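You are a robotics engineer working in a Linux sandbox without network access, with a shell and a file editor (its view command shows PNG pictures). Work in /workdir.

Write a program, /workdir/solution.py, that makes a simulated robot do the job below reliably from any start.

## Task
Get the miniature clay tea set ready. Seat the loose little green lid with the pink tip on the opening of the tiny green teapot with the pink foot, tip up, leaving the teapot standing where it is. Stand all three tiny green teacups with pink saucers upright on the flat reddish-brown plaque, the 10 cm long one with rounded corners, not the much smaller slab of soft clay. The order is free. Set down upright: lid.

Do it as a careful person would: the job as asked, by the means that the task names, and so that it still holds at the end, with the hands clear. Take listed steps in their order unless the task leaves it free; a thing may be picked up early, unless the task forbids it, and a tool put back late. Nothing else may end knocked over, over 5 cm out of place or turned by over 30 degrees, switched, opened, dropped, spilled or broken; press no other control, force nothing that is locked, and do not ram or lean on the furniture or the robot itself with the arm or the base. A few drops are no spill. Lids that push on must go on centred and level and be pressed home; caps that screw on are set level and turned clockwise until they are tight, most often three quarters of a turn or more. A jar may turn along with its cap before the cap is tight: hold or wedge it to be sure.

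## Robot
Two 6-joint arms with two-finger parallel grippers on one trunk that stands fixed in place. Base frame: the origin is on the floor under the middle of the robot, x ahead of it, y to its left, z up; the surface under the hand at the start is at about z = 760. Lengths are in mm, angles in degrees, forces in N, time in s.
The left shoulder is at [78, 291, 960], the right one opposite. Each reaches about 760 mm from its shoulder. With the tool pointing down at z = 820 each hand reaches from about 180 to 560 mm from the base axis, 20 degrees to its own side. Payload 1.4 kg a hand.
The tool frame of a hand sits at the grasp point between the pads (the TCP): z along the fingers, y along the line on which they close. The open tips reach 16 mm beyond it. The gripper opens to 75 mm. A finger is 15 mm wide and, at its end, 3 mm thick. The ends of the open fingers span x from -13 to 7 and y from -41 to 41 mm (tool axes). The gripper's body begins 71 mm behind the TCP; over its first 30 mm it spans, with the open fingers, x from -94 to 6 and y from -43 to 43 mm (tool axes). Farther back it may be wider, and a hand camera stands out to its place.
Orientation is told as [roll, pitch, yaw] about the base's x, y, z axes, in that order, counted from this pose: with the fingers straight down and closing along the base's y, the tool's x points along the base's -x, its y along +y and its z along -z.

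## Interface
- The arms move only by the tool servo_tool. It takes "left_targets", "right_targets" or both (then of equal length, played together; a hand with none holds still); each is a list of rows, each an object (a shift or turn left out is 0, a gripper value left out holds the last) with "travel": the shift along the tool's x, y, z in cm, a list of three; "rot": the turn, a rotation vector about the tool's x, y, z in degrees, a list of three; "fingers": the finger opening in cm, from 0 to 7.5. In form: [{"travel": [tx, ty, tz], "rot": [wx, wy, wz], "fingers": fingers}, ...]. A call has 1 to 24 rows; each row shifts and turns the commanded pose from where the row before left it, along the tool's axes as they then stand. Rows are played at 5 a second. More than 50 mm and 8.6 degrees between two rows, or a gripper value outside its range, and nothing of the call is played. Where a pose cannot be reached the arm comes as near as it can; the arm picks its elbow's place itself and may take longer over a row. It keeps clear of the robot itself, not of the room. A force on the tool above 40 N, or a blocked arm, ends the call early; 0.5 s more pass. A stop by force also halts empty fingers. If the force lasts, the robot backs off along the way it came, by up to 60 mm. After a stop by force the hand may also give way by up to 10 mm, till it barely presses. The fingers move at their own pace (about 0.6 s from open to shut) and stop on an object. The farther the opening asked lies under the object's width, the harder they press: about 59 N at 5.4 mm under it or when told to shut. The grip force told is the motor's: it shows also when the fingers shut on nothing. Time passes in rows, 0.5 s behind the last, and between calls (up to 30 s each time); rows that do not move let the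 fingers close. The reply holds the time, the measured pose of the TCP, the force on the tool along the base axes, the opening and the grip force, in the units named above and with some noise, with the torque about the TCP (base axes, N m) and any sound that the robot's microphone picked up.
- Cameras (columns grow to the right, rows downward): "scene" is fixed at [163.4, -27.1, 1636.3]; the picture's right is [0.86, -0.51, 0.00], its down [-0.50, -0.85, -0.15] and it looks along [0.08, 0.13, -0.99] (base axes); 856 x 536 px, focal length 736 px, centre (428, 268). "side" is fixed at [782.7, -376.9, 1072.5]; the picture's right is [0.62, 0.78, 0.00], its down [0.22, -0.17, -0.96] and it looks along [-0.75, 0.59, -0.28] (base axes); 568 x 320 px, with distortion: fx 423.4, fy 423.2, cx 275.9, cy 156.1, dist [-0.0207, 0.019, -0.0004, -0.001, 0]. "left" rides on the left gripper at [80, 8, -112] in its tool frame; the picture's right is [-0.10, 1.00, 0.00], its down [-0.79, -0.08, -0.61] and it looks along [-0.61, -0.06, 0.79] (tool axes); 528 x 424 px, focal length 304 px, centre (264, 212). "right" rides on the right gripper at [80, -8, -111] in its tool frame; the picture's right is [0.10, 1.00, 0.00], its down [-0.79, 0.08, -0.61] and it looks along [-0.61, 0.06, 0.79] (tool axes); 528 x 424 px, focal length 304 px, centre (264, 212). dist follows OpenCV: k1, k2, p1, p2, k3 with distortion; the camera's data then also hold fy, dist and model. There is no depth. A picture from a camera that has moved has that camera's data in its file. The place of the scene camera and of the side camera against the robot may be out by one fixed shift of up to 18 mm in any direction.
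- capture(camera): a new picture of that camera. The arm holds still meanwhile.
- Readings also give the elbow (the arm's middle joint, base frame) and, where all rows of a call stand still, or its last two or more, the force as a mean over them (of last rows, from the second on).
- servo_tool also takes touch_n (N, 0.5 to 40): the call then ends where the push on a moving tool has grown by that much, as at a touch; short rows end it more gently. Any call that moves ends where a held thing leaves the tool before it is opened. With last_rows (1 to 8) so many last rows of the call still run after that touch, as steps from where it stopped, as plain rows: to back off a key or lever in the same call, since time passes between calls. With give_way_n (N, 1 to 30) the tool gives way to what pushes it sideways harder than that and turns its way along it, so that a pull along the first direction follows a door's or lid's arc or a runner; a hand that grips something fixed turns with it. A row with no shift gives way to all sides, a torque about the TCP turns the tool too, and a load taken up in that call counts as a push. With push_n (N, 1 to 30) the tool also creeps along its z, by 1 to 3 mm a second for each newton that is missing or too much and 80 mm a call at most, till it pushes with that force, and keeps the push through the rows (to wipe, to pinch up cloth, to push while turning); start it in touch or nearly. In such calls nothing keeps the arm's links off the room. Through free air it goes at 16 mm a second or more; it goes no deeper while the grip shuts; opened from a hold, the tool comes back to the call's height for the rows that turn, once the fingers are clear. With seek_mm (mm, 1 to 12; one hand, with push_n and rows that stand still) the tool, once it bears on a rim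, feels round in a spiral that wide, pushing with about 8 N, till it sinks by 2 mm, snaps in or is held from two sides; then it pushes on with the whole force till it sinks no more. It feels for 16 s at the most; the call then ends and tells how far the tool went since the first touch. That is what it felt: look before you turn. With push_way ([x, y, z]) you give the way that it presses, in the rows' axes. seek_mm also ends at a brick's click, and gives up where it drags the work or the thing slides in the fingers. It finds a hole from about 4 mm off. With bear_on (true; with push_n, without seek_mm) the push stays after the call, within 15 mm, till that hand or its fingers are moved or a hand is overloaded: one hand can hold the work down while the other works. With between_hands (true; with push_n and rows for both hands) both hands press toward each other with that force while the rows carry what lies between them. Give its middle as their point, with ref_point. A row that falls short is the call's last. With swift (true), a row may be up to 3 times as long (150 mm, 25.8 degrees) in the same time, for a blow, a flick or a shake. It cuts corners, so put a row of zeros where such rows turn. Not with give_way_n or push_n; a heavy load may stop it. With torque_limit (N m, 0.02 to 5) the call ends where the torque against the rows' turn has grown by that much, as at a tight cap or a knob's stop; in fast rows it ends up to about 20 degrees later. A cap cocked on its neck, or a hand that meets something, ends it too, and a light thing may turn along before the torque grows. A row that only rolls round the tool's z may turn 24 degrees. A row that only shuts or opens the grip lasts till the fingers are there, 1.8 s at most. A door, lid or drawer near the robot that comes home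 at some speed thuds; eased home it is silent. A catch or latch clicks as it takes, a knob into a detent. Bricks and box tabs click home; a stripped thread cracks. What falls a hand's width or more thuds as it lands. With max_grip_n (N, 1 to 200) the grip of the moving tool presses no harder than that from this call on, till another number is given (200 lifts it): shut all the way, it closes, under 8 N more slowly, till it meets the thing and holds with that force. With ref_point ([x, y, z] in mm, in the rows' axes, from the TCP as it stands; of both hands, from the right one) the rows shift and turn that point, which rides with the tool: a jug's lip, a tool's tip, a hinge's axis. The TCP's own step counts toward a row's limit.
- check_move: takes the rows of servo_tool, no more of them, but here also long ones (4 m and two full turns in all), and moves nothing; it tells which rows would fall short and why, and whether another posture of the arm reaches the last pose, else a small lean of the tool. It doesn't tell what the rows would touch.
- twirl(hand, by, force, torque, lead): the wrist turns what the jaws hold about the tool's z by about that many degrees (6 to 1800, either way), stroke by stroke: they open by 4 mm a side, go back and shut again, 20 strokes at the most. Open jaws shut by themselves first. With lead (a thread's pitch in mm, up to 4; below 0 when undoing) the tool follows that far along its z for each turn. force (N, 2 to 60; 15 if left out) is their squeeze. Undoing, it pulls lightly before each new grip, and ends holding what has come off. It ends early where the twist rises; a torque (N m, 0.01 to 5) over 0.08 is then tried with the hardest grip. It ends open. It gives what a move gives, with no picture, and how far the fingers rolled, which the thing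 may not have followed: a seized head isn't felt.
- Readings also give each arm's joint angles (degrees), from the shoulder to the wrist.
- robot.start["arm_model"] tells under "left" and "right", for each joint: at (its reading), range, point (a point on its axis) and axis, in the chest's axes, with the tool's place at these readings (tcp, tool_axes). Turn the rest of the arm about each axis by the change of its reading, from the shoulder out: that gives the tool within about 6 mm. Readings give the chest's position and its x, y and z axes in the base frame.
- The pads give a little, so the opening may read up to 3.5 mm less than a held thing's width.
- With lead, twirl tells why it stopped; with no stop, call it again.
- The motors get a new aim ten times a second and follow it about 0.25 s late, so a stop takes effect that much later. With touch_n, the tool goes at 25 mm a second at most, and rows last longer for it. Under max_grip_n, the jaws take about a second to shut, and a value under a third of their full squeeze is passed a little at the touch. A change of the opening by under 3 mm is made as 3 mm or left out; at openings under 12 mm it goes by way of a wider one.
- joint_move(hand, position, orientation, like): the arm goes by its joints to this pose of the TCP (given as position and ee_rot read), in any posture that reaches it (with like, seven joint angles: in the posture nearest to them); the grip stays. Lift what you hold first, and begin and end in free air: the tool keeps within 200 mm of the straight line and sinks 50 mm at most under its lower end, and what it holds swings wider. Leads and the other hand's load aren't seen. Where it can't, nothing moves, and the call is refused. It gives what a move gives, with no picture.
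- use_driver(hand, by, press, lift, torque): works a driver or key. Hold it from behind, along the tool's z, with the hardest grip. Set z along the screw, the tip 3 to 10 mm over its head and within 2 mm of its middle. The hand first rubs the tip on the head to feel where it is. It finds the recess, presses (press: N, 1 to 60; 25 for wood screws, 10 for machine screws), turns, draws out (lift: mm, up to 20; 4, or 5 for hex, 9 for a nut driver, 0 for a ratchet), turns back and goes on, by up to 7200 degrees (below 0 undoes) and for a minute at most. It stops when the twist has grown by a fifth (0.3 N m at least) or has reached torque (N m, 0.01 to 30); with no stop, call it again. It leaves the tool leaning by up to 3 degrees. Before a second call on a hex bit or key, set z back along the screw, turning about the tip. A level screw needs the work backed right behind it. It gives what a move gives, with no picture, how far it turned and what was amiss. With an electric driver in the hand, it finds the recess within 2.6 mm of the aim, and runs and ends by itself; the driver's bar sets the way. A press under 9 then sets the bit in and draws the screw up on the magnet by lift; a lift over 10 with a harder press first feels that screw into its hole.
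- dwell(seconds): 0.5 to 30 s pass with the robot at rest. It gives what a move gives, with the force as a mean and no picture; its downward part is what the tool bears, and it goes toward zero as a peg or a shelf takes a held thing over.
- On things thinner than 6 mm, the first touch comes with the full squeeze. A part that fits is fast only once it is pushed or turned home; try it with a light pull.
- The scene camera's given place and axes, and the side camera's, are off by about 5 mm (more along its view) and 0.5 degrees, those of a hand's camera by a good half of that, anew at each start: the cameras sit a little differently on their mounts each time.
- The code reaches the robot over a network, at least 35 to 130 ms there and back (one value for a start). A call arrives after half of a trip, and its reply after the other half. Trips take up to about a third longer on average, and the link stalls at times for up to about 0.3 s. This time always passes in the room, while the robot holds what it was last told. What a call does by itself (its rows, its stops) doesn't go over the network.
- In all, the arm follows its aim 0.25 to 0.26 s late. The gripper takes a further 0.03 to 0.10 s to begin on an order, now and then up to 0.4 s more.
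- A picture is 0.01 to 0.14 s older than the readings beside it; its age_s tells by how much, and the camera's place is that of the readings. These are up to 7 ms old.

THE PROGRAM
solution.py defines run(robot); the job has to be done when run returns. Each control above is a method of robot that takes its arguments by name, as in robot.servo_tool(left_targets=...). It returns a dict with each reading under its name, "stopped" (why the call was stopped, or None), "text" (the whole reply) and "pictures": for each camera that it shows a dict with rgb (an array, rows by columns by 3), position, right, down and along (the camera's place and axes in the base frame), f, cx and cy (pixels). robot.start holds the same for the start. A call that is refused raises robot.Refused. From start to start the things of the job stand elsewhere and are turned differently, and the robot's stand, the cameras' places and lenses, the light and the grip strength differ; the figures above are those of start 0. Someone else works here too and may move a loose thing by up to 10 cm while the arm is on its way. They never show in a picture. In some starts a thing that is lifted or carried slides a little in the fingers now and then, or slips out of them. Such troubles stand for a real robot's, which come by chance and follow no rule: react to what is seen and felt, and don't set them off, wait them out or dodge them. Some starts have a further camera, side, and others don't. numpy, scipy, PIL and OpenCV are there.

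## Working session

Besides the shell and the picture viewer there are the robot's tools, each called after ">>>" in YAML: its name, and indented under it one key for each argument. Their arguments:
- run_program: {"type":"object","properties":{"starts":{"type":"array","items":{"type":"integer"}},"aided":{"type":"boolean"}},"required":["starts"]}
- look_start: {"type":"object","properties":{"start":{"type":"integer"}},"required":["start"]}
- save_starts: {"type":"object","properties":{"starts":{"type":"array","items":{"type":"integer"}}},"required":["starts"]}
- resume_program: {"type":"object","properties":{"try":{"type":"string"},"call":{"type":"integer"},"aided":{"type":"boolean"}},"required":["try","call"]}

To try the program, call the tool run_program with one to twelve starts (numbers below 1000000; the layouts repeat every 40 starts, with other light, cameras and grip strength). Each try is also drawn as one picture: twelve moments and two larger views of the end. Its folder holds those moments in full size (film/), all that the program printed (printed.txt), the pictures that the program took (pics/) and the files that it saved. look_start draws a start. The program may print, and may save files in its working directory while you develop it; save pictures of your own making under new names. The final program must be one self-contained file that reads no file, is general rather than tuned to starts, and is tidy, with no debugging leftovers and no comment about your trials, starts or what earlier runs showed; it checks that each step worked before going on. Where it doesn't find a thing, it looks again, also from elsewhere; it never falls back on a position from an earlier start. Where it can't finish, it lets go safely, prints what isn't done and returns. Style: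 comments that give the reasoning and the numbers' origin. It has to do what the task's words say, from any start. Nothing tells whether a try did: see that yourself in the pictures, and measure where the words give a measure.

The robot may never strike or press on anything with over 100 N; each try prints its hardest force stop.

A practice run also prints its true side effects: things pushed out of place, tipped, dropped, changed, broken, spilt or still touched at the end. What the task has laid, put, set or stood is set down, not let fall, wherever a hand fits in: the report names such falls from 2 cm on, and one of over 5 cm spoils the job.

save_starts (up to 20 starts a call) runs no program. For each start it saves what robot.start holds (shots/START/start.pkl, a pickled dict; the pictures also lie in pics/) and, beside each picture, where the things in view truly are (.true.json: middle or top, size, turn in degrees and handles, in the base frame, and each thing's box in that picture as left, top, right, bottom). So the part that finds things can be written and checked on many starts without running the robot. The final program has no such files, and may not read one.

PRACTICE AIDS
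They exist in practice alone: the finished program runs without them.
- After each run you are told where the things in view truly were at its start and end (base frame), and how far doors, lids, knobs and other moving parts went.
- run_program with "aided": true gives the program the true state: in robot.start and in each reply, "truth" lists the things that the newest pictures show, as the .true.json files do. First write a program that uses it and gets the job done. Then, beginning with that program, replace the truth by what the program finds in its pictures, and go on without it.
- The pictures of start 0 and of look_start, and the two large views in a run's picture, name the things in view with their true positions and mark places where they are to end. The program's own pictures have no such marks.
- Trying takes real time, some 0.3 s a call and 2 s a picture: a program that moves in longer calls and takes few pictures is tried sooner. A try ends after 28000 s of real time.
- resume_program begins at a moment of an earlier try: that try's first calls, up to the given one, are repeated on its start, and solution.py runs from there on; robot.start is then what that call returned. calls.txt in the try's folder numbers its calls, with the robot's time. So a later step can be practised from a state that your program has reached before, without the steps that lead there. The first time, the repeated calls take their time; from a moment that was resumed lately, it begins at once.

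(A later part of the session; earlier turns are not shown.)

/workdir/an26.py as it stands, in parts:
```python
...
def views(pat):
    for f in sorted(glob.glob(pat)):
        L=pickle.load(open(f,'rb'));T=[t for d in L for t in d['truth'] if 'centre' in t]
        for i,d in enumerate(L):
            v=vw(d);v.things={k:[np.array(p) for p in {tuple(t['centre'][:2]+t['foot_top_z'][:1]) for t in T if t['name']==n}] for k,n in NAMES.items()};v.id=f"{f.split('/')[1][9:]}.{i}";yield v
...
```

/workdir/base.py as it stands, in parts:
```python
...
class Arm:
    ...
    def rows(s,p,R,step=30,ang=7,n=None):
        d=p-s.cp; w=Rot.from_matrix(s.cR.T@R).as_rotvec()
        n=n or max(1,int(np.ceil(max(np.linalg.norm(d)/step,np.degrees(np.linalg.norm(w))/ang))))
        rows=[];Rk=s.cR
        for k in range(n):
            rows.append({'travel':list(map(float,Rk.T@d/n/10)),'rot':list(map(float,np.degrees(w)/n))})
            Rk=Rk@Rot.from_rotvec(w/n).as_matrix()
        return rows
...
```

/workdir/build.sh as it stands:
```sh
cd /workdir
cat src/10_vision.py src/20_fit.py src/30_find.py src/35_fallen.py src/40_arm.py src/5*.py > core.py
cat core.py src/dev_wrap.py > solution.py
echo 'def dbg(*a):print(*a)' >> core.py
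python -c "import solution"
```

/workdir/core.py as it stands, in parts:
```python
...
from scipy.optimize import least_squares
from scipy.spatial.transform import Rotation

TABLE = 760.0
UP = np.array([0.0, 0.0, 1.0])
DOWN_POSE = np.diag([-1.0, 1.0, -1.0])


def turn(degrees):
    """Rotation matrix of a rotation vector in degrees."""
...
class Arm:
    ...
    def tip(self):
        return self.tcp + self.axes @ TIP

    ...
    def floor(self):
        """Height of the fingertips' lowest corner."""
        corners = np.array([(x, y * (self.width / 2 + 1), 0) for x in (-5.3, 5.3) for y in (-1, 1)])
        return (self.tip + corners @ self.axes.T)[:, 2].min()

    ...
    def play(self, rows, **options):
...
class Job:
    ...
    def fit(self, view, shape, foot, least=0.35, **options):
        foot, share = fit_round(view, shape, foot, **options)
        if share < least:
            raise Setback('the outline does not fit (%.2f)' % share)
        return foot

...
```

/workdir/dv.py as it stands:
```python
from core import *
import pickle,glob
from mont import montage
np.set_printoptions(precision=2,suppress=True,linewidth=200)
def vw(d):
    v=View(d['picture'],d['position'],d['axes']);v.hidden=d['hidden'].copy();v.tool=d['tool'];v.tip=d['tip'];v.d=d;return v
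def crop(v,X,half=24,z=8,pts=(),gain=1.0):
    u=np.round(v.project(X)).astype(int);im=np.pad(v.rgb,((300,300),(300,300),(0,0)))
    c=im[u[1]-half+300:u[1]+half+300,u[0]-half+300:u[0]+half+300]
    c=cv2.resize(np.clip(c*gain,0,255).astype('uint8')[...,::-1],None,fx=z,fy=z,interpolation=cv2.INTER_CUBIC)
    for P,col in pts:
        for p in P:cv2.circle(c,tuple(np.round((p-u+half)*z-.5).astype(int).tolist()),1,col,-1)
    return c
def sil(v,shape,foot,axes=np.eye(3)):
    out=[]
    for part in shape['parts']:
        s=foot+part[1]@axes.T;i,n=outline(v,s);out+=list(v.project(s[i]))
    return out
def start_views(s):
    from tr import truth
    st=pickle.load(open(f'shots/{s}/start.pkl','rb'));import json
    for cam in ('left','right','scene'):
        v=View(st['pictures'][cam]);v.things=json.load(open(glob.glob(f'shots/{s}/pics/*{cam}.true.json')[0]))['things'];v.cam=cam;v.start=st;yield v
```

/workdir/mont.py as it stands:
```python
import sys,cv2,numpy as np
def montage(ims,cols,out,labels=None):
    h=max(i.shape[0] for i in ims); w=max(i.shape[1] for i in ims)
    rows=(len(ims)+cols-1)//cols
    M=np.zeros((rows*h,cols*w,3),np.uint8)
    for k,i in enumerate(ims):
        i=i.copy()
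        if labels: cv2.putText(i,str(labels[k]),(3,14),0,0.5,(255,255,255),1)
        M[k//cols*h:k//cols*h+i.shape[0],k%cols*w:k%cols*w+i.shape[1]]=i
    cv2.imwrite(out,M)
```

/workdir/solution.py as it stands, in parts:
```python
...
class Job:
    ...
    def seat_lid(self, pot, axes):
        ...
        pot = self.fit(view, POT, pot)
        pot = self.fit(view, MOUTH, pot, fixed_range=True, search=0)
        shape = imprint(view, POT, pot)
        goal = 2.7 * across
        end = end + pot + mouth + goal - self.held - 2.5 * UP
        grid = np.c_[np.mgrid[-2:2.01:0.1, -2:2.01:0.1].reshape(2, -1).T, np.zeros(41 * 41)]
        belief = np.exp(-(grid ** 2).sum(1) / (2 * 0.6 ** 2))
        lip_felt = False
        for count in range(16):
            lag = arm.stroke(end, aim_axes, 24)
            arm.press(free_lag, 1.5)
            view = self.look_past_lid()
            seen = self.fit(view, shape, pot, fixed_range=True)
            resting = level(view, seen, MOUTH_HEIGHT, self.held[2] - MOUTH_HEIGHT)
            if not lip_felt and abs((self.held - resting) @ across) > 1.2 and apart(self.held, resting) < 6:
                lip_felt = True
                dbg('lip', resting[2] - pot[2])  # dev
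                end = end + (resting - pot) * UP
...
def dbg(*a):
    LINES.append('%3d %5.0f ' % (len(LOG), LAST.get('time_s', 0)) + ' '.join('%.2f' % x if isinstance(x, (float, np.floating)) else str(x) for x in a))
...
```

View /workdir/v/a.png

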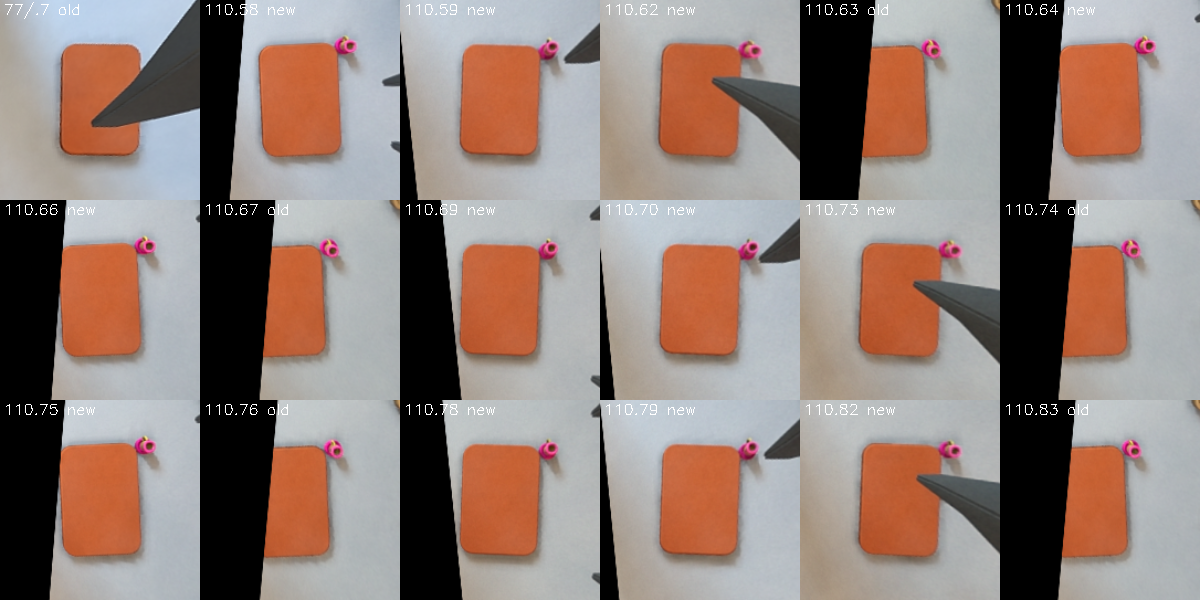

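```bash
cd /workdir && cp -r src src_bak37 && cp core.py core_37.py && cat > src/10_vision.py <<'EOF'
"""Gets the miniature clay tea set ready: the lid onto the teapot, the three cups onto the plaque.

The pieces are 10 to 25 mm across and the lid has 0.7 mm of play in the teapot, while the fingertips
lie some millimetres and degrees from where they are read.  So nothing is done by position alone:

* A hand's camera rides with the fingers and tells their place against a piece far better than the
  readings do.  Each approach is a loop of looking and correcting.
* A picture has no depth.  That comes from touching the surface next to the piece.  The force reading
  is mostly friction, so a touch is told by the soft arm staying behind its command.
* The joints stick, so small corrections do not arrive.  Instead the hand lifts and comes down again
  by the same way with the end shifted: friction then takes off the same amount each time.
* Before each step the program looks what is left to do, so a piece that was moved, has slipped or has
  toppled is simply found and taken again.

Lengths are in mm and angles in degrees, in the base frame unless told otherwise.  A thing's "foot" is
the middle of its underside.  "Axes" are rotation matrices whose columns are the tool's axes.
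"""
from collections import deque, namedtuple
from copy import copy
from functools import lru_cache

import cv2
import numpy as np
from scipy.optimize import least_squares
from scipy.spatial.transform import Rotation

# ---------------------------------------------------------------------------------------------------
# Geometry
# ---------------------------------------------------------------------------------------------------

TABLE = 760.0  # as given; good enough for looking, and felt anew before each grip
UP = np.array([0.0, 0.0, 1.0])
DOWN_POSE = np.diag([-1.0, 1.0, -1.0])  # the tool's axes at roll = pitch = yaw = 0, as given


def turn(degrees):
    """Rotation matrix of a rotation vector."""
    return Rotation.from_rotvec(np.radians(degrees)).as_matrix()


def turn_of(matrix):
    """Rotation vector of a rotation matrix."""
    return np.degrees(Rotation.from_matrix(matrix).as_rotvec())


def tool_axes(roll, pitch, yaw):
    return Rotation.from_euler('xyz', [roll, pitch, yaw], degrees=True).as_matrix() @ DOWN_POSE


def yaw_of(axes):
    return np.degrees(np.arctan2(-axes[0, 1], axes[1, 1]))


def direction(v):
    """Where a vector points, seen from above."""
    return np.degrees(np.arctan2(v[1], v[0]))


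def angle_about(axis, a, b):
    """The turn about an axis that takes a towards b."""
    return np.degrees(np.arctan2(np.cross(a, b) @ axis, a @ b - (a @ axis) * (b @ axis)))


def unit(v):
    return v / np.linalg.norm(v, axis=-1, keepdims=True)


def apart(a, b):
    """Distance seen from above."""
    return float(np.hypot(*(a - b)[:2]))


def circle(centre, radius, n=36):
    t = np.arange(n) * 2 * np.pi / n
    return centre + radius * np.c_[np.cos(t), np.sin(t), np.zeros(n)]


def bead(radius, height, half_width, half_height):
    """Profile (r, z) of a rounded rim that reaches out to radius at height."""
    t = np.radians(np.arange(-90, 91, 15))
    return np.c_[radius - half_width * (1 - np.cos(t)), height + half_height * np.sin(t)]


def lathe(profile, n=48):
    """Surface points of a profile (r, z) turned about the z axis."""
    return np.concatenate([circle(z * UP, r, n) for r, z in profile])


def rounded_slab(length, width, corner, profile):
    """Points [perimeter, profile, 3] of a rounded rectangle; profile holds (outward, z) pairs."""
    a, b = length / 2 - corner, width / 2 - corner
    path = []
    for k, (sx, sy) in enumerate(((1, 1), (-1, 1), (-1, -1), (1, -1))):
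        for t in np.radians(k * 90 + np.array([11, 34, 56, 79])):
            path.append((sx * a, sy * b, np.cos(t), np.sin(t)))
        normal = ((0, 1), (-1, 0), (0, -1), (1, 0))[k]
        for s in np.linspace(1, -1, 10 if k % 2 else 16):
            path.append((sx * a, sy * b * s, *normal) if k % 2 else (sx * a * s, sy * b, *normal))
    return np.array([[(x + nx * (corner + r), y + ny * (corner + r), z) for r, z in profile]
                     for x, y, nx, ny in path])


# ---------------------------------------------------------------------------------------------------
# Pictures
# ---------------------------------------------------------------------------------------------------

COLOURS = {
    # Differences are linear in the light, so a blurred edge keeps its place in them: they serve for
    # fitting outlines.  "Olive" is the tea set's green, "coral" the rim of the teapot.
    'dark': lambda r, g, b: -(r + g + b) / 3,
    'olive': lambda r, g, b: g - b,
    'pink': lambda r, g, b: (r + b) / 2 - g,
    'not pink': lambda r, g, b: g - (r + b) / 2,
    'coral': lambda r, g, b: r - g - np.maximum(b - g, 0),
    'red': lambda r, g, b: r - (g + b) / 2,
    # Ratios are the same in light and shade: they serve for telling things apart.  The small constants
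    # keep down the grain in dark pixels.  The side terms shut out the neighbouring hues: orange and
    # violet from pink, yellow and wood from olive.
    'is pink': lambda r, g, b: ((np.minimum(r, 1.5 * b) - g - 2 * np.maximum(b - r, 0)) / (r + 15)).clip(0, 1),
    'is olive': lambda r, g, b: ((g - b - np.maximum(r - g, 0)) / (np.maximum(r, g) + 15)).clip(0, 1),
    'is red': lambda r, g, b: ((r - g - abs(g - b)) / (r + 15)).clip(0, 1),
    # From afar the lid's tip covers a few pixels only, and its pink runs into the green round it.
    'tip': lambda r, g, b: ((r - g + np.minimum(b - g, 0) / 2) / (r + 15)).clip(0, 1),
    # The grey table, and the tray's light wood, in which blue is half of red and green lies between.
    'plain': lambda r, g, b: (np.minimum(np.minimum(r, g), b) + 5) / np.maximum(np.maximum(r, g), b).clip(60),
    'wood': lambda r, g, b: np.float32((abs((g - b) / (r - b).clip(1) - 0.58) < 0.17)
                                       & (abs(b / (r + 1) - 0.52) < 0.2)),
}
RED = 0.17  # 'is red' from which a pixel counts as plaque: about half way from the table's to the plaque's
PLAIN = 0.6  # 'plain' from which a pixel counts as table, shadows and their colour cast included


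def sample(image, uv):
    """An image's values at points in pixels; the middle of the first pixel is (0.5, 0.5)."""
    uv = np.asarray(uv, np.float32) - 0.5
    return cv2.remap(image, uv[..., 0], uv[..., 1], cv2.INTER_CUBIC, borderMode=cv2.BORDER_REPLICATE)


def is_clear(mask, uv):
    """Which points lie in the picture and off the mask."""
    x, y = np.floor(uv).astype(int).T
    inside = (x > 2) & (y > 2) & (x < mask.shape[1] - 3) & (y < mask.shape[0] - 3)
    return inside & (mask[np.where(inside, y, 0), np.where(inside, x, 0)] == 0)


class View:
    """A picture with its camera, and a mask of what is hidden in it."""

    def __init__(self, picture, position=None, axes=None):
        # Brightness and colour cast differ between cameras.  The table fills most of each picture, so
        # the bright, nearly colourless pixels are scaled to a grey of 150.
        rgb = np.asarray(picture['rgb'], np.float32)
        some = rgb[::4, ::4].reshape(-1, 3)
        top = some.max(1)
        greyness = some.min(1) / (top + 1) * (top >= 0.9 * np.median(top))
        self.rgb = rgb * 150 / np.median(some[greyness >= min(0.68, np.percentile(greyness, 90))], axis=0)
        self.f = picture['f']
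        self.centre = np.array([picture['cx'], picture['cy']], float)
        self.position = np.array(picture['position'], float) if position is None else position
        self.axes = camera_axes(picture) if axes is None else axes
        self.hidden = np.zeros(self.rgb.shape[:2], np.uint8)
        self.plaque, self.things = None, []
        self._channels = {}

    def project(self, points):
        v = (np.asarray(points) - self.position) @ self.axes.T
        return self.centre + self.f * v[..., :2] / v[..., 2:]

    def at_height(self, uv, z):
        """The points at height z that show at these pixels."""
        v = (np.asarray(uv, float) - self.centre) / self.f
        ray = np.concatenate([v, np.ones(v.shape[:-1] + (1,))], -1) @ self.axes
        return self.position + ray * (z - self.position[2]) / ray[..., 2:]

    def scale(self, point):
        """Pixels per mm at a point."""
        return self.f / ((point - self.position) @ self.axes[2])

    def channel(self, name):
        if name not in self._channels:
            r, g, b = np.moveaxis(cv2.GaussianBlur(self.rgb, (0, 0), 0.5), 2, 0)
            self._channels[name] = np.ascontiguousarray(COLOURS[name](r, g, b))
            if name == 'plain':  # the fingers are grey too
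                self._channels[name][self.hidden > 0] = 0
        return self._channels[name]

    def values(self, name, points):
        """A channel's values where these points show; 0 for those that are hidden or out of view."""
        uv = self.project(points)
        seen = is_clear(self.hidden, uv) & ((points - self.position) @ self.axes[2] > 0)
        x, y = np.where(seen, uv.T, 0).astype(int)
        return self.channel(name)[y, x] * seen

    def from_above(self, image, centre, half):
        """The image laid on the level plane through centre: 1 px a mm, x along the columns."""
        corners = np.array([(0, 0), (1, 0), (1, 1), (0, 1)]) * 20.0
        uv = self.project(centre + np.c_[corners, np.zeros(4)]) - 0.5
        warp = cv2.getPerspectiveTransform(np.float32(corners + half), np.float32(uv))
        return cv2.warpPerspective(image, warp, (2 * half + 1,) * 2, flags=cv2.INTER_LINEAR | cv2.WARP_INVERSE_MAP)

    def cover(self, points, mask=None):
        """Adds the hull of these points, and 2 px for blur, to a mask; by default to a copy of hidden."""
        mask = self.hidden.copy() if mask is None else mask
        hull = cv2.convexHull(np.round((self.project(points) - 0.5) * 8).astype(np.int32))
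        cv2.fillConvexPoly(mask, hull, 1, shift=3)
        cv2.polylines(mask, [hull], True, 1, 4, shift=3)
        return mask

    def free_space(self):
        """A light copy for keeping, with the one channel 'bare': where table or tray shows, 4 px clear of
        anything else.  All that lies on the line of sight to such a pixel is free."""
        bare = np.uint8((self.channel('plain') > 0.7) | (self.channel('wood') > 0))
        view = copy(self)
        view.rgb, view._channels = None, {'bare': cv2.erode(cv2.medianBlur(bare, 3), np.ones((9, 9), np.uint8))}
        return view


def camera_axes(picture):
    """The picture's right, down and along, as rows."""
    return np.array([picture[key] for key in ('right', 'down', 'along')], float)


def level(view, foot, height, floor):
    """Slides a thing along the line of sight to its point at that height until it stands on the floor."""
    return view.at_height(view.project(foot + height * UP), floor + height) - height * UP
EOF
cat > src/20_fit.py <<'EOF'


# ---------------------------------------------------------------------------------------------------
# The pieces' shapes, and fitting their outlines
# ---------------------------------------------------------------------------------------------------

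# All sizes are those of the pieces themselves, about the foot.  A shape's parts are (the channel that
# falls at the part's edge, its surface, what may stand in front of it); anchor is the height at which
# its outline lies.  Spout and handles are left out: they point anywhere.
Shape = namedtuple('Shape', 'parts anchor imprint', defaults=[None])

# The lid, from below: a plug of 6.8 mm, the flange of 11.7 mm, a smaller disc, the pink tip.
FLANGE, LID_TIP = 4.6, 11.0  # heights
LID_BODY = lathe(np.r_[bead(3.4, 0.6, 0.6, 0.6), bead(5.85, FLANGE, 2.8, 2.05), bead(4.45, 7.9, 2.5, 1.65)])
LID = Shape([('olive', LID_BODY, None)], FLANGE)

# The teapot: a pink foot of 23.5 mm, the belly, and a coral rim of 16 mm round a dark mouth of 8 mm.
MOUTH_HEIGHT = 21.7
POT_FOOT = lathe(bead(11.77, 3.6, 2.5, 2.5))
POT_BODY = lathe(np.r_[bead(8.2, 14.5, 4, 8), [(8.2, 21.1)]], 16)
POT_RIM = lathe(bead(8.03, MOUTH_HEIGHT, 1.3, 1.3))
POT = Shape([('pink', POT_FOOT, POT_BODY), ('coral', POT_RIM, None)], MOUTH_HEIGHT)
MOUTH = Shape([('dark', lathe([(4.02, MOUTH_HEIGHT)]), None)], MOUTH_HEIGHT)
SEAT = MOUTH_HEIGHT - 2.55  # height of the seated lid's foot: the plug's length below the mouth
SEATED_LID = LID_BODY + SEAT * UP
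CLOSED_POT = Shape([('pink', POT_FOOT, np.r_[POT_BODY, SEATED_LID]), ('coral', POT_RIM, SEATED_LID)], MOUTH_HEIGHT)

# Of a cup only the inner edge of its pink rim is used: no finger, handle or tray wall ever hides it.
CUP_RIM = 9.5
CUP = Shape([('not pink', lathe([(3.25, CUP_RIM)]), None)], CUP_RIM)

PLAQUE_SIZE, PLAQUE_TOP = np.array([100, 70]), 6
PLAQUE = rounded_slab(*PLAQUE_SIZE, 12, bead(0, 3, 1.5, 3))


def find_edges(image, uv, normals, reach):
    """Where the image falls most steeply along each normal, within reach (px), and by how much a pixel."""
    s = np.arange(-reach - 2, reach + 2.01, 0.25)
    values = sample(image, uv[:, None] + normals[:, None] * s[None, :, None])
    fall, s = values[:, :-4] - values[:, 4:], s[2:-2]
    best = (fall * (abs(s) <= reach)).argmax(1)
    strength = fall[np.arange(len(uv)), best]
    # The middle of the peak's upper half is steadier against grain than its top.
    weight = np.maximum(fall - 0.5 * strength[:, None], 0) * (abs(s - s[best][:, None]) < 2)
    shift = (weight * s).sum(1) / np.maximum(weight.sum(1), 1e-6)
    return uv + normals * shift[:, None], strength


def outline(view, points, n=48):
    """Which of a convex body's points lie farthest out in n directions of the picture, and those directions."""
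    t = (np.arange(n) + 0.5) * 2 * np.pi / n
    normals = np.c_[np.cos(t), np.sin(t)]
    return (view.project(points) @ normals.T).argmax(0), normals


def contours(view, shape, foot):
    """For each part of a shape: its channel, the visible points of its outline about the foot, their normals."""
    for k, (channel, surface, blocker) in enumerate(shape.parts):
        if shape.imprint:
            points, normals = shape.imprint[k]
        else:
            index, normals = outline(view, foot + surface)
            points = surface[index]
        ok = is_clear(view.hidden if blocker is None else view.cover(foot + blocker), view.project(foot + points))
        yield view.channel(channel), points[ok], normals[ok]


def trace(view, shape, foot, reach):
    """For each part the points whose edge is found, those edges and their normals; and the number sought."""
    marks, sought = [], 0
    for image, points, normals in contours(view, shape, foot):
        sought += len(points)
        edges, ok = view.project(foot + points), np.zeros(len(points), bool)
        if len(points):
            edges, strength = find_edges(image, edges, normals, reach)
            ok = strength > max(2.5, 0.3 * np.percentile(strength, 75))  # above the grain, and like the others
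        marks.append((points[ok], edges[ok], normals[ok]))
    return marks, sought


def align(view, shape, foot, reach):
    """Shifts a shape by whole pixels, up to reach, to where its outline lies on the most edges."""
    shifts = np.mgrid[-reach:reach + 1, -reach:reach + 1].reshape(2, -1).T
    score = -1e-3 * np.linalg.norm(shifts, axis=1)
    for image, points, normals in contours(view, shape, foot):
        if len(points):
            uv = view.project(foot + points) + shifts[:, None]
            score += np.tanh((sample(image, uv - normals) - sample(image, uv + normals)) / 20).sum(1)
    return foot + shifts[score.argmax()] @ view.axes[:2] / view.scale(foot + shape.anchor * UP)


def fit_round(view, shape, foot, least=0.35, fixed_range=False, search=7):
    """The foot at which a turned body's outline fits the picture; least is the share that has to agree.
    The outline's size gives the distance to a few per cent only, so a known distance is kept."""
    start = foot = align(view, shape, foot, search)
    along = unit(foot + shape.anchor * UP - view.position)
    stiffness = 30.0 if fixed_range else 0.03  # px per mm along the line of sight
    for reach in (3, 2, 1.5):
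        marks, sought = trace(view, shape, foot, reach)
        points, edges, normals = map(np.concatenate, zip(*marks))
        if len(points) < 10:
            raise Setback('the outline does not show')

        def misfit(x):
            return np.r_[((view.project(x + points) - edges) * normals).sum(1), stiffness * (x - start) @ along]

        # Hand-made clay is lumpy by some tenths of a pixel; what is farther off is a spout or a handle.
        result = least_squares(misfit, foot, loss='soft_l1' if reach > 2 else 'cauchy', f_scale=0.4)
        foot = result.x
    if (abs(result.fun[:-1]) < 0.7).sum() < least * sought:
        raise Setback('the outline does not fit')
    return foot


def imprint(view, shape, foot):
    """The shape with its outline as this picture shows it, lumps and all.  Fitted to a later picture, it
    gives the same point of the piece even when another part of the outline is hidden."""
    marks = []
    for points, edges, normals in trace(view, shape, foot, 2)[0]:
        shift = (edges - view.project(foot + points)) @ view.axes[:2]
        marks.append((points + shift / view.scale(foot + points)[:, None], normals))
    return shape._replace(imprint=marks)


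def tip_offset(view, foot, axis=UP):
    """How far (px) the lid's pink tip shows from where it would on a lid with this foot and axis."""
    point, radius, reach = foot + LID_TIP * axis, 1.5, 4
    s = np.arange(-reach - 4 * radius, reach + 4 * radius + 0.01, 0.2)
    grid = np.stack(np.meshgrid(s, s), -1)
    patch = sample(view.channel('pink'), view.project(point) + grid * view.scale(point))
    # A difference of two blurs answers to spots of the tip's size, not to the teapot's pink foot.
    score = cv2.GaussianBlur(patch, (0, 0), 3 * radius) - cv2.GaussianBlur(patch, (0, 0), 7 * radius)
    score[np.linalg.norm(grid, axis=2) > reach] = 0
    best = grid.reshape(-1, 2)[score.argmax()]
    weight = np.maximum(score - 0.6 * score.max(), 1e-9) * (np.linalg.norm(grid - best, axis=2) < 1.5 * radius)
    return view.scale(point) * (grid * weight[..., None]).sum((0, 1)) / weight.sum()


def plaque_tilt(view, centre, yaw):
    """The rotation vector by which the plaque seems tilted, or None where under half of its outline fits."""
    def place(x, points):
        return view.project(x[:3] + points @ (turn([x[4], x[5], 0]) @ turn([0, 0, x[3]])).T)

    x, each = np.r_[centre, yaw, 0, 0], np.arange(len(PLAQUE))
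    for reach in (8, 5, 3, 2):
        uv = place(x, PLAQUE)
        tangent = np.roll(uv.mean(1), -1, 0) - np.roll(uv.mean(1), 1, 0)
        normals = unit(np.c_[-tangent[:, 1], tangent[:, 0]])
        index = (uv * normals[:, None]).sum(2).argmax(1)
        points, uv = PLAQUE[each, index], uv[each, index]
        edges, strength = find_edges(view.channel('red'), uv, normals, reach)
        ok = is_clear(view.hidden, uv) & (strength > 2)
        if ok.sum() < 20:
            return None

        def misfit(y):  # the weak pulls only keep the fit from running away
            return np.r_[((place(y, points) - edges) * normals).sum(1)[ok], 0.02 * (y[:3] - centre), 0.05 * y[4:]]

        result = least_squares(misfit, x, loss='soft_l1' if reach > 3 else 'cauchy', f_scale=0.5)
        x = result.x
    return np.r_[x[4:], 0] if (abs(result.fun[:-5]) < 0.8).sum() > 0.55 * len(each) else None


def finger_outline(width):
    """Points on the edges of both fingertips that the hand's camera sees against the table, in the tool
    frame, with their tangents and the side on which the table lies."""
    # Each edge: its ends (y from the pad), the stretch used, the number of points, the side.
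    edges = (((6.5, 2.7, 16), (6.5, 5.5, 0), 0.15, 1, 8, 1), ((6.5, 0, 16), (6.5, 2.7, 16), 0.35, 0.65, 3, 1),
             ((6.5, 0, 16), (-4.2, 0, 16), 0.3, 0.85, 4, -1), ((-4.2, 0, 16), (-13.3, 0, 6), 0.15, 1, 5, -1))
    points, tangents, signs = [], [], []
    for side in (1, -1):
        for a, b, first, last, n, outward in edges:
            a, b = [(np.array(end) + [0, width / 2, 0]) * [1, side, 1] for end in (a, b)]
            points += [a + s * (b - a) for s in np.linspace(first, last, n)]
            tangents += [unit(b - a)] * n
            signs += [side * outward] * n
    return np.array(points), np.array(tangents), np.array(signs)


def fit_mount(picture, axes, told, width):
    """Place of the hand's camera in the tool frame, from the outline of the open fingertips; None where
    that does not fit.  The told place is off by about 3 mm, several times the lid's play."""
    view = View(picture, told, axes)
    points, tangents, signs = finger_outline(width)
    uv = view.project(points)
    t = view.project(points + tangents) - uv
    normals = unit(np.c_[t[:, 1], -t[:, 0]]) * signs[:, None]
    dark = view.channel('dark')
    shifts = np.mgrid[-16:17, -16:17].reshape(2, -1).T  # 16 px are 8 mm at the fingertips
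    moved = uv + shifts[:, None]
    # The contrast is clipped, so that one strong edge behind the fingers does not outweigh all others.
    contrast = np.log((10 - sample(dark, moved + 1.5 * normals)) / (10 - sample(dark, moved - 1.5 * normals)))
    place = told - shifts[contrast.clip(-0.3, 0.4).sum(1).argmax()] @ axes[:2] / view.scale(points[0])
    for reach in (4, 2, 1.5):
        edges, strength = find_edges(dark, view.project(points - place + told), normals, reach)

        def misfit(x):
            error = ((view.project(points - x + told) - edges) * normals).sum(1)
            return np.r_[error * (strength > 4), 0.05 * (x - told)]

        result = least_squares(misfit, place, loss='soft_l1' if reach > 2 else 'cauchy', f_scale=0.25)
        place = result.x
    return place if np.mean((abs(result.fun[:-3]) < 0.5) & (strength > 4)) > 0.6 else None
EOF
cat > src/30_find.py <<'EOF'


# ---------------------------------------------------------------------------------------------------
# Finding things
# ---------------------------------------------------------------------------------------------------

Thing = namedtuple('Thing', 'kind score foot')
Plaque = namedtuple('Plaque', 'foot yaw')

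# The table is full of clay in the same colours, so a piece is told by rings of colour about its axis.
# A cue is (channel, height, radius, percentile round the ring, the value that scores 0, the one that
# scores 1).  Heights and radii follow from the shapes above.  A low percentile asks for the colour all
# round, a high one for some of it; falling values ask for its absence.
CUES = {
    'pot': (('is red', 22, 7, 45, 0.07, 0.16),  # the coral rim,
            ('is pink', 22, 6, 75, 0.28, 0.15),  # which is paler than a cup's,
            ('is olive', 21, 2, 50, 0.05, 0.2),  # green inside it, with or without the lid,
            ('is pink', 4, 10, 75, 0.25, 0.45),  # the foot, partly behind the belly,
            ('is pink', 4, 19, 80, 0.35, 0.2)),  # and no pink farther out
    'cup': (('is pink', 9.5, 4.6, 15, 0.13, 0.28),  # the rim,
            ('is pink', 2, 6.3, 85, 0.2, 0.38),  # the saucer, partly behind the cup,
            ('is pink', 9.5, 1, 30, 0.45, 0.25),  # the hollow,
            ('is pink', 7, 16, 85, 0.3, 0.15)),  # and no pink farther out
    'lid': (('is olive', 6, 3.7, 35, 0.08, 0.2),  # the flange,
            ('tip', 11, 0.7, 50, 0.08, 0.24),  # the tip,
            ('plain', 5, 10, 7, 0.5, 0.7),  # and bare table round it
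            ('plain', 5, 14, 20, 0.5, 0.7)),
}


def find_things(view, centre, half):
    """The upright pieces within half (mm) of centre that stand at its height, best first."""
    found, reach = [], half + 20  # room for the widest ring
    for kind, cues in CUES.items():
        y, x = np.mgrid[20:2 * half + 21, 20:2 * half + 21].reshape(2, -1)
        score, spare = np.ones(len(x)), np.zeros(len(x))
        for channel, height, radius, percent, none, full in cues:
            above = view.from_above(view.channel(channel), centre + height * UP, reach)
            dx, dy, _ = np.round(circle(0, radius, 16)).astype(int).T
            values = np.sort(above[y[:, None] + dy, x[:, None] + dx])[:, round(15 * percent / 100)]
            mark = (values - none) / (full - none)
            score, spare = score * mark.clip(0, 1), spare + mark
            x, y, score, spare = [a[score > 0.7] for a in (x, y, score, spare)]
        # All cues have to hold; what they have to spare picks the middle of a piece.
        score = score * (1 + 0.02 * spare)
        for k in np.argsort(-score)[:(score > 0.85).sum()]:
            foot = centre + [x[k] - reach, y[k] - reach, 0]
            if all(apart(foot, other.foot) > (30 if kind == 'pot' else 12) for other in found if other.kind == kind):
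                found.append(Thing(kind, score[k], foot))
    return sorted(found, key=lambda thing: -thing.score)


def handle_direction(view, foot):
    """Where a cup's handle points: it is the green that stands out 7 to 10 mm from the axis.  If it does
    not show, it is behind the cup."""
    ring = np.mean([view.values('olive', circle(foot + 6.5 * UP, r)) for r in (7.5, 8.5, 9.5)], 0)
    peak = ring - np.maximum(np.roll(ring, 3), np.roll(ring, -3))
    return 10.0 * peak.argmax() if peak.max() > 8 else direction(foot - view.position)


def patches(mask):
    return cv2.findContours(mask, cv2.RETR_EXTERNAL, cv2.CHAIN_APPROX_SIMPLE)[0]


def rectangles(mask, centre):
    """For each patch of a mask that is laid out about centre: the middle, length, width and direction of
    the rectangle round it, and the share of that which the patch fills."""
    for patch in patches(cv2.morphologyEx(mask, cv2.MORPH_OPEN, np.ones((5, 5), np.uint8))):
        (x, y), (a, b), angle = cv2.minAreaRect(patch)
        middle = centre + [x - len(mask) // 2, y - len(mask) // 2, 0]
        yield middle, max(a, b), min(a, b), angle + (90 if a < b else 0), cv2.contourArea(patch) / max(a * b, 1)


def find_plaque(view, centre, half):
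    """The plaque, or None.  Its size tells it from the small slab and the other reddish things."""
    red = np.uint8(view.from_above(view.channel('is red'), centre + 5 * UP, half) > RED)
    # Cups on it leave holes, which are filled.  A pink piece that touches it is under 27 mm wide, and is cut off.
    red = cv2.fillPoly(red, patches(red), 1)
    red = cv2.morphologyEx(red, cv2.MORPH_OPEN, cv2.getStructuringElement(cv2.MORPH_ELLIPSE, (27, 27)))
    for middle, length, width, yaw, fill in rectangles(red, centre):
        # A camera that is 10 mm or 6 degrees off changes the size by up to 15 %.
        if (abs(PLAQUE_SIZE - (length, width)) < (15, 12)).all() and fill > 0.8:
            return Plaque(middle, yaw)
    return None


def over_plaque(points, plaque, margin):
    return (abs((points - plaque.foot) @ turn([0, 0, plaque.yaw]))[..., :2] < PLAQUE_SIZE / 2 - margin).all(-1)


def nearest_wall(view, foot):
    """The outward normal of the tray's wall next to a point, and how far outside the tray the point lies."""
    wood = cv2.medianBlur(np.uint8(view.from_above(view.channel('wood'), foot + 8 * UP, 130) > 0.5), 5)
    walls = [(np.zeros(3), np.inf)]
    for middle, length, width, yaw, _ in rectangles(wood, foot):
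        if width > 30:  # the tray is 70 mm wide, and may be half hidden
            axes = turn([0, 0, yaw])
            local = ((foot - middle) @ axes)[:2]
            gaps = abs(local) - (length / 2, width / 2)
            walls.append((axes[:, gaps.argmax()] * np.sign(local[gaps.argmax()]), gaps.max()))
    return min(walls, key=lambda wall: wall[1])


def bare_spot(view, channel, least, wanted, room):
    """A point within 80 mm of wanted, at its height, round which a channel is above least, if possible for
    as far as room.  1 mm more of room is worth 6 mm of distance; a saucer or the shut fingers need 11 mm."""
    bare = cv2.medianBlur(np.uint8(view.channel(channel) > least), 3) & (view.hidden == 0)
    clear = cv2.distanceTransform(view.from_above(bare, wanted, 110), cv2.DIST_L2, 5)[30:-30, 30:-30].ravel()
    y, x = np.mgrid[-80:81, -80:81].reshape(2, -1)
    best = (6 * np.minimum(clear, room) - np.hypot(x, y)).argmax()
    if clear[best] <= 11:
        raise Setback('there is no bare spot')
    return wanted + [x[best], y[best], 0]
EOF
cat > src/35_fallen.py <<'EOF'


# A piece that slips out of the fingers mostly topples.  It is then drawn as a stack of coloured discs,
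# about the middle of the widest one.  The weights make the lid's small pink tip count as much as its
# green; the tilts are those at which the piece lies still on a table, on two of its rims or on an end.
OLIVE, PINK = (1, 0), (0, 1)
Body = namedtuple('Body', 'discs weights tilts width')
BODIES = {
    'lid': Body([(colour, lathe(profile, 20) - FLANGE * UP) for colour, profile in (
        (OLIVE, [(3.4, 0), (3.4, 3)]), (OLIVE, bead(5.85, FLANGE, 2.8, 2.05)), (OLIVE, bead(4.45, 7.9, 2.5, 1.65)),
        (PINK, bead(1.6, LID_TIP, 1.6, 1.8)))], (1, 4), (0, 54, 118), 11.7),
    'cup': Body([(colour, lathe(profile, 20) - 1.4 * UP) for colour, profile in (
        (PINK, bead(7.75, 1.4, 1.4, 1.4)), (OLIVE, [(4.8, 2.8), (4.8, 8.6)]), (PINK, bead(5.5, CUP_RIM, 1.1, 1.1)),
        (OLIVE, [(3.25, CUP_RIM + 0.6)]))], (1, 1), (0, 105, 180), 15.5),
}


def tipped(axis):
    """A turn that takes an upright thing's axis there."""
    return turn([0, 0, direction(axis)]) @ turn([0, np.degrees(np.arccos(axis[2])), 0])


def resting_height(body, axis):
    """How high the middle of the widest disc lies over the table."""
    return -min((points @ tipped(axis)[2]).min() for _, points in body.discs)


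def attitudes(body, step):
    """The axes with which a body can lie, step degrees apart."""
    return [turn([0, 0, azimuth]) @ turn([0, tilt, 0]) @ UP
            for tilt in body.tilts for azimuth in range(0, 360 if tilt % 180 else 1, step)]


def match(view, body, foot, axes, reach):
    """Draws a body, with each of these axes, over the picture within reach (mm) of a point on its floor.
    Returns for each axis how well it agrees (1 at best), and the point on the floor under its widest disc."""
    scale, uv = view.scale(foot + 6 * UP) / 3, view.project(foot + 6 * UP)  # drawn at 3 px a mm
    half, more = 48, int(3 * reach)
    grid = uv + scale * np.stack(np.mgrid[-half - more:half + more + 1, -half - more:half + more + 1][::-1], -1)
    clear = is_clear(view.hidden, grid.reshape(-1, 2)).reshape(grid.shape[:2] + (1,))
    seen = np.dstack([sample(view.channel(name), grid) / 0.3 for name in ('is olive', 'is pink')]).clip(0, 1)
    gain = np.float32((2 * seen - 1) * clear * body.weights)
    scores, feet = [], []
    for axis in axes:
        height = resting_height(body, axis)
        centre = view.at_height(uv, foot[2] + height)
        image = np.zeros((2 * half + 1, 2 * half + 1, 2), np.float32)
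        for colour, points in body.discs[::1 if axis @ (view.position - centre) > 0 else -1]:  # the farthest first
            corners = (view.project(centre + points @ tipped(axis).T) - uv) / scale + half
            cv2.fillConvexPoly(image, cv2.convexHull(np.int32(corners * 8)), colour, shift=3)
        _, score, _, (x, y) = cv2.minMaxLoc(cv2.matchTemplate(gain, image, cv2.TM_CCORR))
        # Colour left over round the drawing counts against it, or any large green thing would agree.
        there = np.maximum(gain[y:y + len(image), x:x + len(image)], 0).sum()
        scores.append(score / max(there, (image * body.weights).sum()))
        feet.append(view.at_height(uv + scale * (np.array([x, y]) - more), foot[2] + height) - height * UP)
    return np.array(scores), feet


def without_pot(view, things):
    """A copy of a view in which the teapot, if it is among these things, counts as hidden."""
    view = copy(view)
    for thing in things:
        if thing.kind == 'pot':
            view.hidden = view.cover(thing.foot + POT_FOOT, view.cover(thing.foot + POT_BODY))
    return view


def clay(view):
    return view.channel('is olive') + view.channel('is pink')


def find_fallen(view, kind, centre, half):
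    """The patches of about a piece's size within half (mm) of centre that look like it in some attitude."""
    body, found = BODIES[kind], []
    colour = view.from_above(clay(view) * (view.hidden == 0), centre + 6 * UP, half)
    _, _, stats, middles = cv2.connectedComponentsWithStats(np.uint8(colour > 0.17))
    for area, middle in zip(stats[:, cv2.CC_STAT_AREA], middles):
        if 0.4 < area / body.width ** 2 < 1.8:
            scores, feet = match(view, body, centre + np.r_[middle - half, 0], attitudes(body, 30), 8)
            if scores.max() > 0.3:
                found.append(Thing('fallen ' + kind, scores.max(), feet[scores.argmax()]))
    return found


def new_spots(before, after):
    """Points on the table where the later of two pictures of the scene camera shows a patch of green or
    pink that the earlier one lacks.  A piece is about 10 px wide there."""
    gain = cv2.GaussianBlur(clay(after) - cv2.dilate(clay(before), np.ones((3, 3))), (0, 0), 2)
    peaks = (gain == cv2.dilate(gain, np.ones((15, 15)))) & (gain > 0.08)
    return after.at_height(np.argwhere(peaks)[:, ::-1] + 0.5, TABLE + 6) - 6 * UP
EOF
python - <<'EOF'
p='/workdir/src/10_vision.py'; s=open(p).read()
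s=s.replace('''from scipy.spatial.transform import Rotation

''','''from scipy.spatial.transform import Rotation


class Setback(Exception):
    """A step did not work out.  The hand is put in order and the task is taken up anew."""


''')
open(p,'w').write(s)
EOF
python - <<'EOF'
# what the colour ratios read on the surfaces, to state the thresholds' origin correctly
import sys; sys.path.insert(0,'/workdir')
import os; os.chdir('/workdir')
from dv import *
R=[];P=[]
for f in sorted(glob.glob('runs/033*/log.pkl')):
    for d in pickle.load(open(f,'rb'))[:8]:
        v=vw(d);p=find_plaque(v,v.at_height(v.centre-(0,60),TABLE),220)
        if p:
            R.append((np.median(v.values('is red',circle(p[0]+5*UP,20))),np.median(v.values('is red',circle(p[0]+5*UP,75))),np.percentile(v.values('plain',circle(p[0],75)),60)))
print(np.percentile(R,[0,50,100],axis=0))
EOF
```

```text
[[0.23 0.   0.87]
 [0.26 0.   0.97]
 [0.29 0.01 1.03]]
```

```bash
cd /workdir && python - <<'EOF'
p='/workdir/src/10_vision.py'; s=open(p).read()
a=s.index("RED = 0.17"); b=s.index("\n\n\ndef sample")
s=s[:a]+"""RED = 0.17  # 'is red' from which a pixel counts as plaque: two thirds of its 0.26, while the table has 0
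PLAIN = 0.6  # 'plain' from which a pixel counts as table: it has nearly 1, less in coloured shadows"""+s[b:]
open(p,'w').write(s)
EOF
cat > src/40_arm.py <<'EOF'


# ---------------------------------------------------------------------------------------------------
# One arm
# ---------------------------------------------------------------------------------------------------

# The gripper in the tool frame, after the robot's description; for the fingers, y counts from the pad.
# A finger is a wedge: straight on the camera's side, and widening at about 45 degrees on the other.
TIP = np.array([1.2, 0.0, 16.0])  # the middle between the fingers' ends: "the tip" below
FINGER_TIP = np.array([(x, y, z) for x, z, thick in ((6.5, 16, 2.7), (-4.2, 16, 2.7), (6.5, -4, 6.3), (-22.5, -4, 6.3))
                       for y in (0, thick)])
FINGER_ROOT = np.r_[FINGER_TIP[4:], [(6.5, 0, -71), (6.5, 38, -71), (-94, 0, -71), (-94, 38, -71)]]
GRIPPER_BODY = np.array([(x, y, z) for x in (-94, 8) for y in (-45, 45) for z in (-69, -100)])
CAMERA_BOX = np.array([(x, y, z) for x in (60, 100) for y in (-25, 25) for z in (-92, -130)])
PEDESTAL = (175, 897)  # x and z up to which the robot keeps the hand's camera away from its own stand

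CRUISE = TABLE + 125  # the empty hand travels here, well above the clay figures
SHARES = np.arange(1, 12) / 12  # where along a way it is checked
DETOURS = np.r_[np.zeros((1, 3)), circle(0, 35, 8), circle(0, 70, 8)]


class Arm:
    """Moves one arm and takes its pictures.  It keeps three poses apart: the commanded one (aim), the one
    that is read (tcp, read_axes), and the tool's true axes, which differ from those read by lean."""

    def __init__(self, robot, name):
        self.robot, self.name = robot, name
        self.note(robot.start)
        self.aim, self.aim_axes = self.tcp.copy(), self.read_axes.copy()

        model, chest = robot.start['arm_model'][name], np.array(robot.start['chest position'])
        used = [k for k, (low, high) in enumerate(model['range']) if high > low]  # six of the seven joints move
        self.at, self.limits = np.array(model['at'])[used], np.array(model['range'])[used]
        self.pivots, self.joint_axes = np.array(model['point'])[used] + chest, unit(np.array(model['axis'])[used])
        self.shoulder, self.model_axes = self.pivots[0], np.array(model['tool_axes']).T
        point, axis = self.pivots[4], self.joint_axes[4]
        self.model_wrist = point + axis * ((self.pivots[5] - point) @ axis)  # where the last two axes meet
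        self.wrist = self.model_axes.T @ (self.model_wrist - model['tcp'] - chest)

        picture = robot.start['pictures'][name]
        self.camera_axes = camera_axes(picture) @ self.read_axes
        self.camera_told = self.read_axes.T @ (picture['position'] - self.tcp)
        self.camera, self.lean, self.calibrated = self.camera_told, np.zeros(3), False

        self.views = deque(maxlen=50)  # of free space; each arm has its own, as their errors differ
        self.goal, self.blocked = (self.tip, self.axes), []

    def note(self, reply):
        self.tcp = np.array(reply[self.name + '_position'], float)
        self.read_axes = tool_axes(*reply[self.name + '_ee_rot'])
        self.width, self.time = reply[self.name + '_width'], reply['time_s']

    def heading(self, tcp, axes):
        """The turn of the arm's plane about the vertical.  Sag and friction turn with it."""
        return turn([0, 0, self.bearing(tcp + axes @ self.wrist)])

    def bearing(self, point):
        return direction(point - self.shoulder)

    def error(self, tcp, axes):
        """The turn from the tool's axes as read to the true ones."""
        return turn(self.heading(tcp, axes) @ self.lean)

    @property
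    def axes(self):
        return self.error(self.tcp, self.read_axes) @ self.read_axes

    @property
    def tip(self):
        return self.tcp + self.axes @ TIP

    @property
    def floor(self):
        """Height of the fingertips' lowest corner."""
        corners = np.array([(x, y * (self.width / 2 + 1), 0) for x in (-5.3, 5.3) for y in (-1, 1)])
        return (self.tip + corners @ self.axes.T)[:, 2].min()

    # Reach

    def joints(self, tip, axes):
        """Joint angles for a pose, or None where the arm is too short.  The first joint turns the arm's
        plane, the next three pitch in it, and the last two roll and spin the tool."""
        a, p = self.joint_axes, self.pivots
        wrist = tip + axes @ (self.wrist - TIP)
        base = angle_about(a[0], self.model_wrist - p[0], wrist - p[0])
        back = turn(-base * a[0])
        wrist, axes = p[0] + back @ (wrist - p[0]), back @ axes
        pitch = angle_about(a[1], self.model_wrist - p[3], axes[:, 2])
        reach = wrist - turn(pitch * a[1]) @ (self.model_wrist - p[3]) - p[1]
        upper, fore = p[2] - p[1], p[3] - p[2]
        cosine = (reach @ reach - upper @ upper - fore @ fore) / (2 * np.linalg.norm(upper) * np.linalg.norm(fore))
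        if abs(cosine) > 1:
            return None
        elbow = np.degrees(np.arccos(cosine)) - angle_about(a[1], upper, fore)
        shoulder = angle_about(a[1], upper + turn(elbow * a[1]) @ fore, reach)
        axes = turn(-pitch * a[1]) @ axes
        roll = angle_about(a[4], self.model_axes[:, 2], axes[:, 2])
        spin = angle_about(a[5], self.model_axes[:, 0], turn(-roll * a[4]) @ axes[:, 0])
        return self.at + [base, shoulder, elbow, pitch - shoulder - elbow, roll, spin]

    def strain(self, tip, axes):
        """Infinite for a pose that is out of reach or within 4 degrees of a joint's stop.  Otherwise it
        grows as the elbow straightens, since a stretched arm sags more and follows small steps worse."""
        camera = tip + (CAMERA_BOX - TIP) @ axes.T
        if ((camera[:, 0] < PEDESTAL[0]) & (camera[:, 2] < PEDESTAL[1])).any():
            return np.inf
        angles = self.joints(tip, self.error(tip - axes @ TIP, axes).T @ axes)
        if angles is None or ((angles < self.limits[:, 0] + 4) | (angles > self.limits[:, 1] - 4)).any():
            return np.inf
        return (max(0, 72 - angles[2]) / 12) ** 2

    def reaches(self, tip, axes):
        return self.strain(tip, axes) < np.inf

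    def outwards(self, point, lean):
        """The turn that points the fingers away from the shoulder by lean degrees."""
        return turn(-lean * turn([0, 0, self.bearing(point)])[:, 1])

    def easy_pose(self, point, offset=np.zeros(3), yaw=0.0):
        """Tip and axes at an offset from a point, swung about that point as far as it eases the arm's
        reach, so that the camera still looks at it; or None."""
        poses = {lean: (point + self.outwards(point, lean) @ offset, self.outwards(point, lean) @ tool_axes(0, 0, yaw))
                 for lean in range(-12, 40, 3)}
        cost, lean = min((self.strain(*pose) + (lean / 8) ** 2, lean) for lean, pose in poses.items())
        return poses[lean] if cost < np.inf else None

    def over(self, tip, axes, z):
        """The easy pose at height z over a pose."""
        return self.easy_pose(np.r_[tip[:2], z], yaw=yaw_of(axes)) or (tip + 30 * UP, axes)

    # Commands

    def rows_to(self, aim, aim_axes, step):
        """Rows of at most step mm and 7 degrees (the limit is 8.6) from the commanded pose to another.  The
        robot keeps 0.1 mm and 0.1 degrees of a row, so each is rounded here and the next makes up for it."""
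        start, start_axes = self.aim, self.aim_axes
        spin = turn_of(start_axes.T @ aim_axes)
        count = max(1, int(np.ceil(max(np.linalg.norm(aim - start) / step, np.linalg.norm(spin) / 7))))
        rows = []
        for share in np.arange(1, count + 1) / count:
            travel = np.round(self.aim_axes.T @ (start + share * (aim - start) - self.aim) / 10, 2)
            rot = np.round(turn_of(self.aim_axes.T @ start_axes @ turn(share * spin)), 1)
            self.aim, self.aim_axes = self.aim + self.aim_axes @ travel * 10, self.aim_axes @ turn(rot)
            rows.append({'travel': travel.tolist(), 'rot': rot.tolist()})
        return rows

    def play(self, rows, **options):
        """Plays rows, 24 a call.  Sag and a touch together stay under 20 mm, so 28 mm mean a blocked arm."""
        for k in range(0, len(rows), 24):
            reply = self.robot.servo_tool(**{self.name + '_targets': rows[k:k + 24]}, **options)
            self.note(reply)
            if reply['stopped'] or 'out of reach' in reply['text'] or np.linalg.norm(self.tcp - self.aim) > 28:
                dbg('STOP', reply['stopped'], self.tcp - self.aim)  # dev
                self.aim, self.aim_axes = self.tcp.copy(), self.read_axes.copy()
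                self.halt(reply['stopped'] or 'the arm fell short')

    def halt(self, reason):
        """Gives up a step because the arm cannot go on, and notes its goal so that it is not planned again."""
        self.blocked.append(self.goal)
        raise Setback(reason)

    def send(self, aim, aim_axes, step=25.0, fingers=None, rest=0, **options):
        """Commands a pose and an opening (mm), and then rests for so many rows."""
        rows = self.rows_to(aim, aim_axes, step) + [{} for _ in range(rest)]
        if fingers is not None:
            rows[0]['fingers'] = fingers / 10
        self.play(rows, **options)

    def nudge(self, shift, step=2.5, **options):
        self.send(self.aim + shift, self.aim_axes, step, **options)

    def grip(self, width, **options):
        self.send(self.aim, self.aim_axes, fingers=width, rest=3, **options)

    def relax(self):
        """Takes the pull off the joints, or they would creep while the fingers move."""
        self.send(self.tcp, self.read_axes, rest=1)

    # Long moves

    def go(self, tip, axes, step, crowding=lambda way: 0, **options):
        """Goes to a pose: straight, or with a shift and a lean on the way where that keeps the hand within
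        reach or away from things.  A pose at the edge of reach weighs as much as 50 mm of detour."""
        def poses(shift, lean):
            return [(start + share * (tip - start) + bulge * shift,
                     self.outwards(tip, bulge * lean) @ start_axes @ turn(share * spin))
                    for share, bulge in zip(SHARES, 1 - abs(2 * SHARES - 1))]

        def cost(detour):
            way = poses(*detour)
            beyond = sum(min(self.strain(*pose), 40) // 16 for pose in way)
            return 5 * beyond + crowding(way) + np.linalg.norm(detour[0]) / 10 + abs(detour[1]) / 10

        if abs(yaw_of(axes) - yaw_of(self.axes)) > 165:  # the shorter way round would pass the wrist's stop
            self.go(*self.over(self.tip, tool_axes(0, 0, (yaw_of(axes) + yaw_of(self.axes)) / 2), self.tip[2]), step)
        start, start_axes, self.goal = self.tip, self.axes, (tip, axes)
        spin = turn_of(start_axes.T @ axes)
        shifts = DETOURS if apart(start, tip) > 40 else DETOURS[:1]
        legs, detours = [self.goal], [(shift, lean) for shift in shifts for lean in (0, 18, 36, -18)]
        if cost(detours[0]) > 3:
            shift, lean = min(detours, key=cost)
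            if shift.any() or lean:
                dbg('detour', shift, lean, cost(detours[0]), cost((shift, lean)))  # dev
                legs.insert(0, poses(shift, lean)[len(SHARES) // 2])
        for leg_tip, leg_axes in legs:
            tcp = leg_tip - leg_axes @ TIP
            self.send(tcp, self.error(tcp, leg_axes).T @ leg_axes, step, **options)

    def fly(self, tip, axes, **options):
        """Goes to a pose; to a distant one by way of the cruising height."""
        if apart(tip, self.tip) > 30:
            for pose in ((self.tip, self.axes), (tip, axes)):
                if pose[0][2] < CRUISE - 30:
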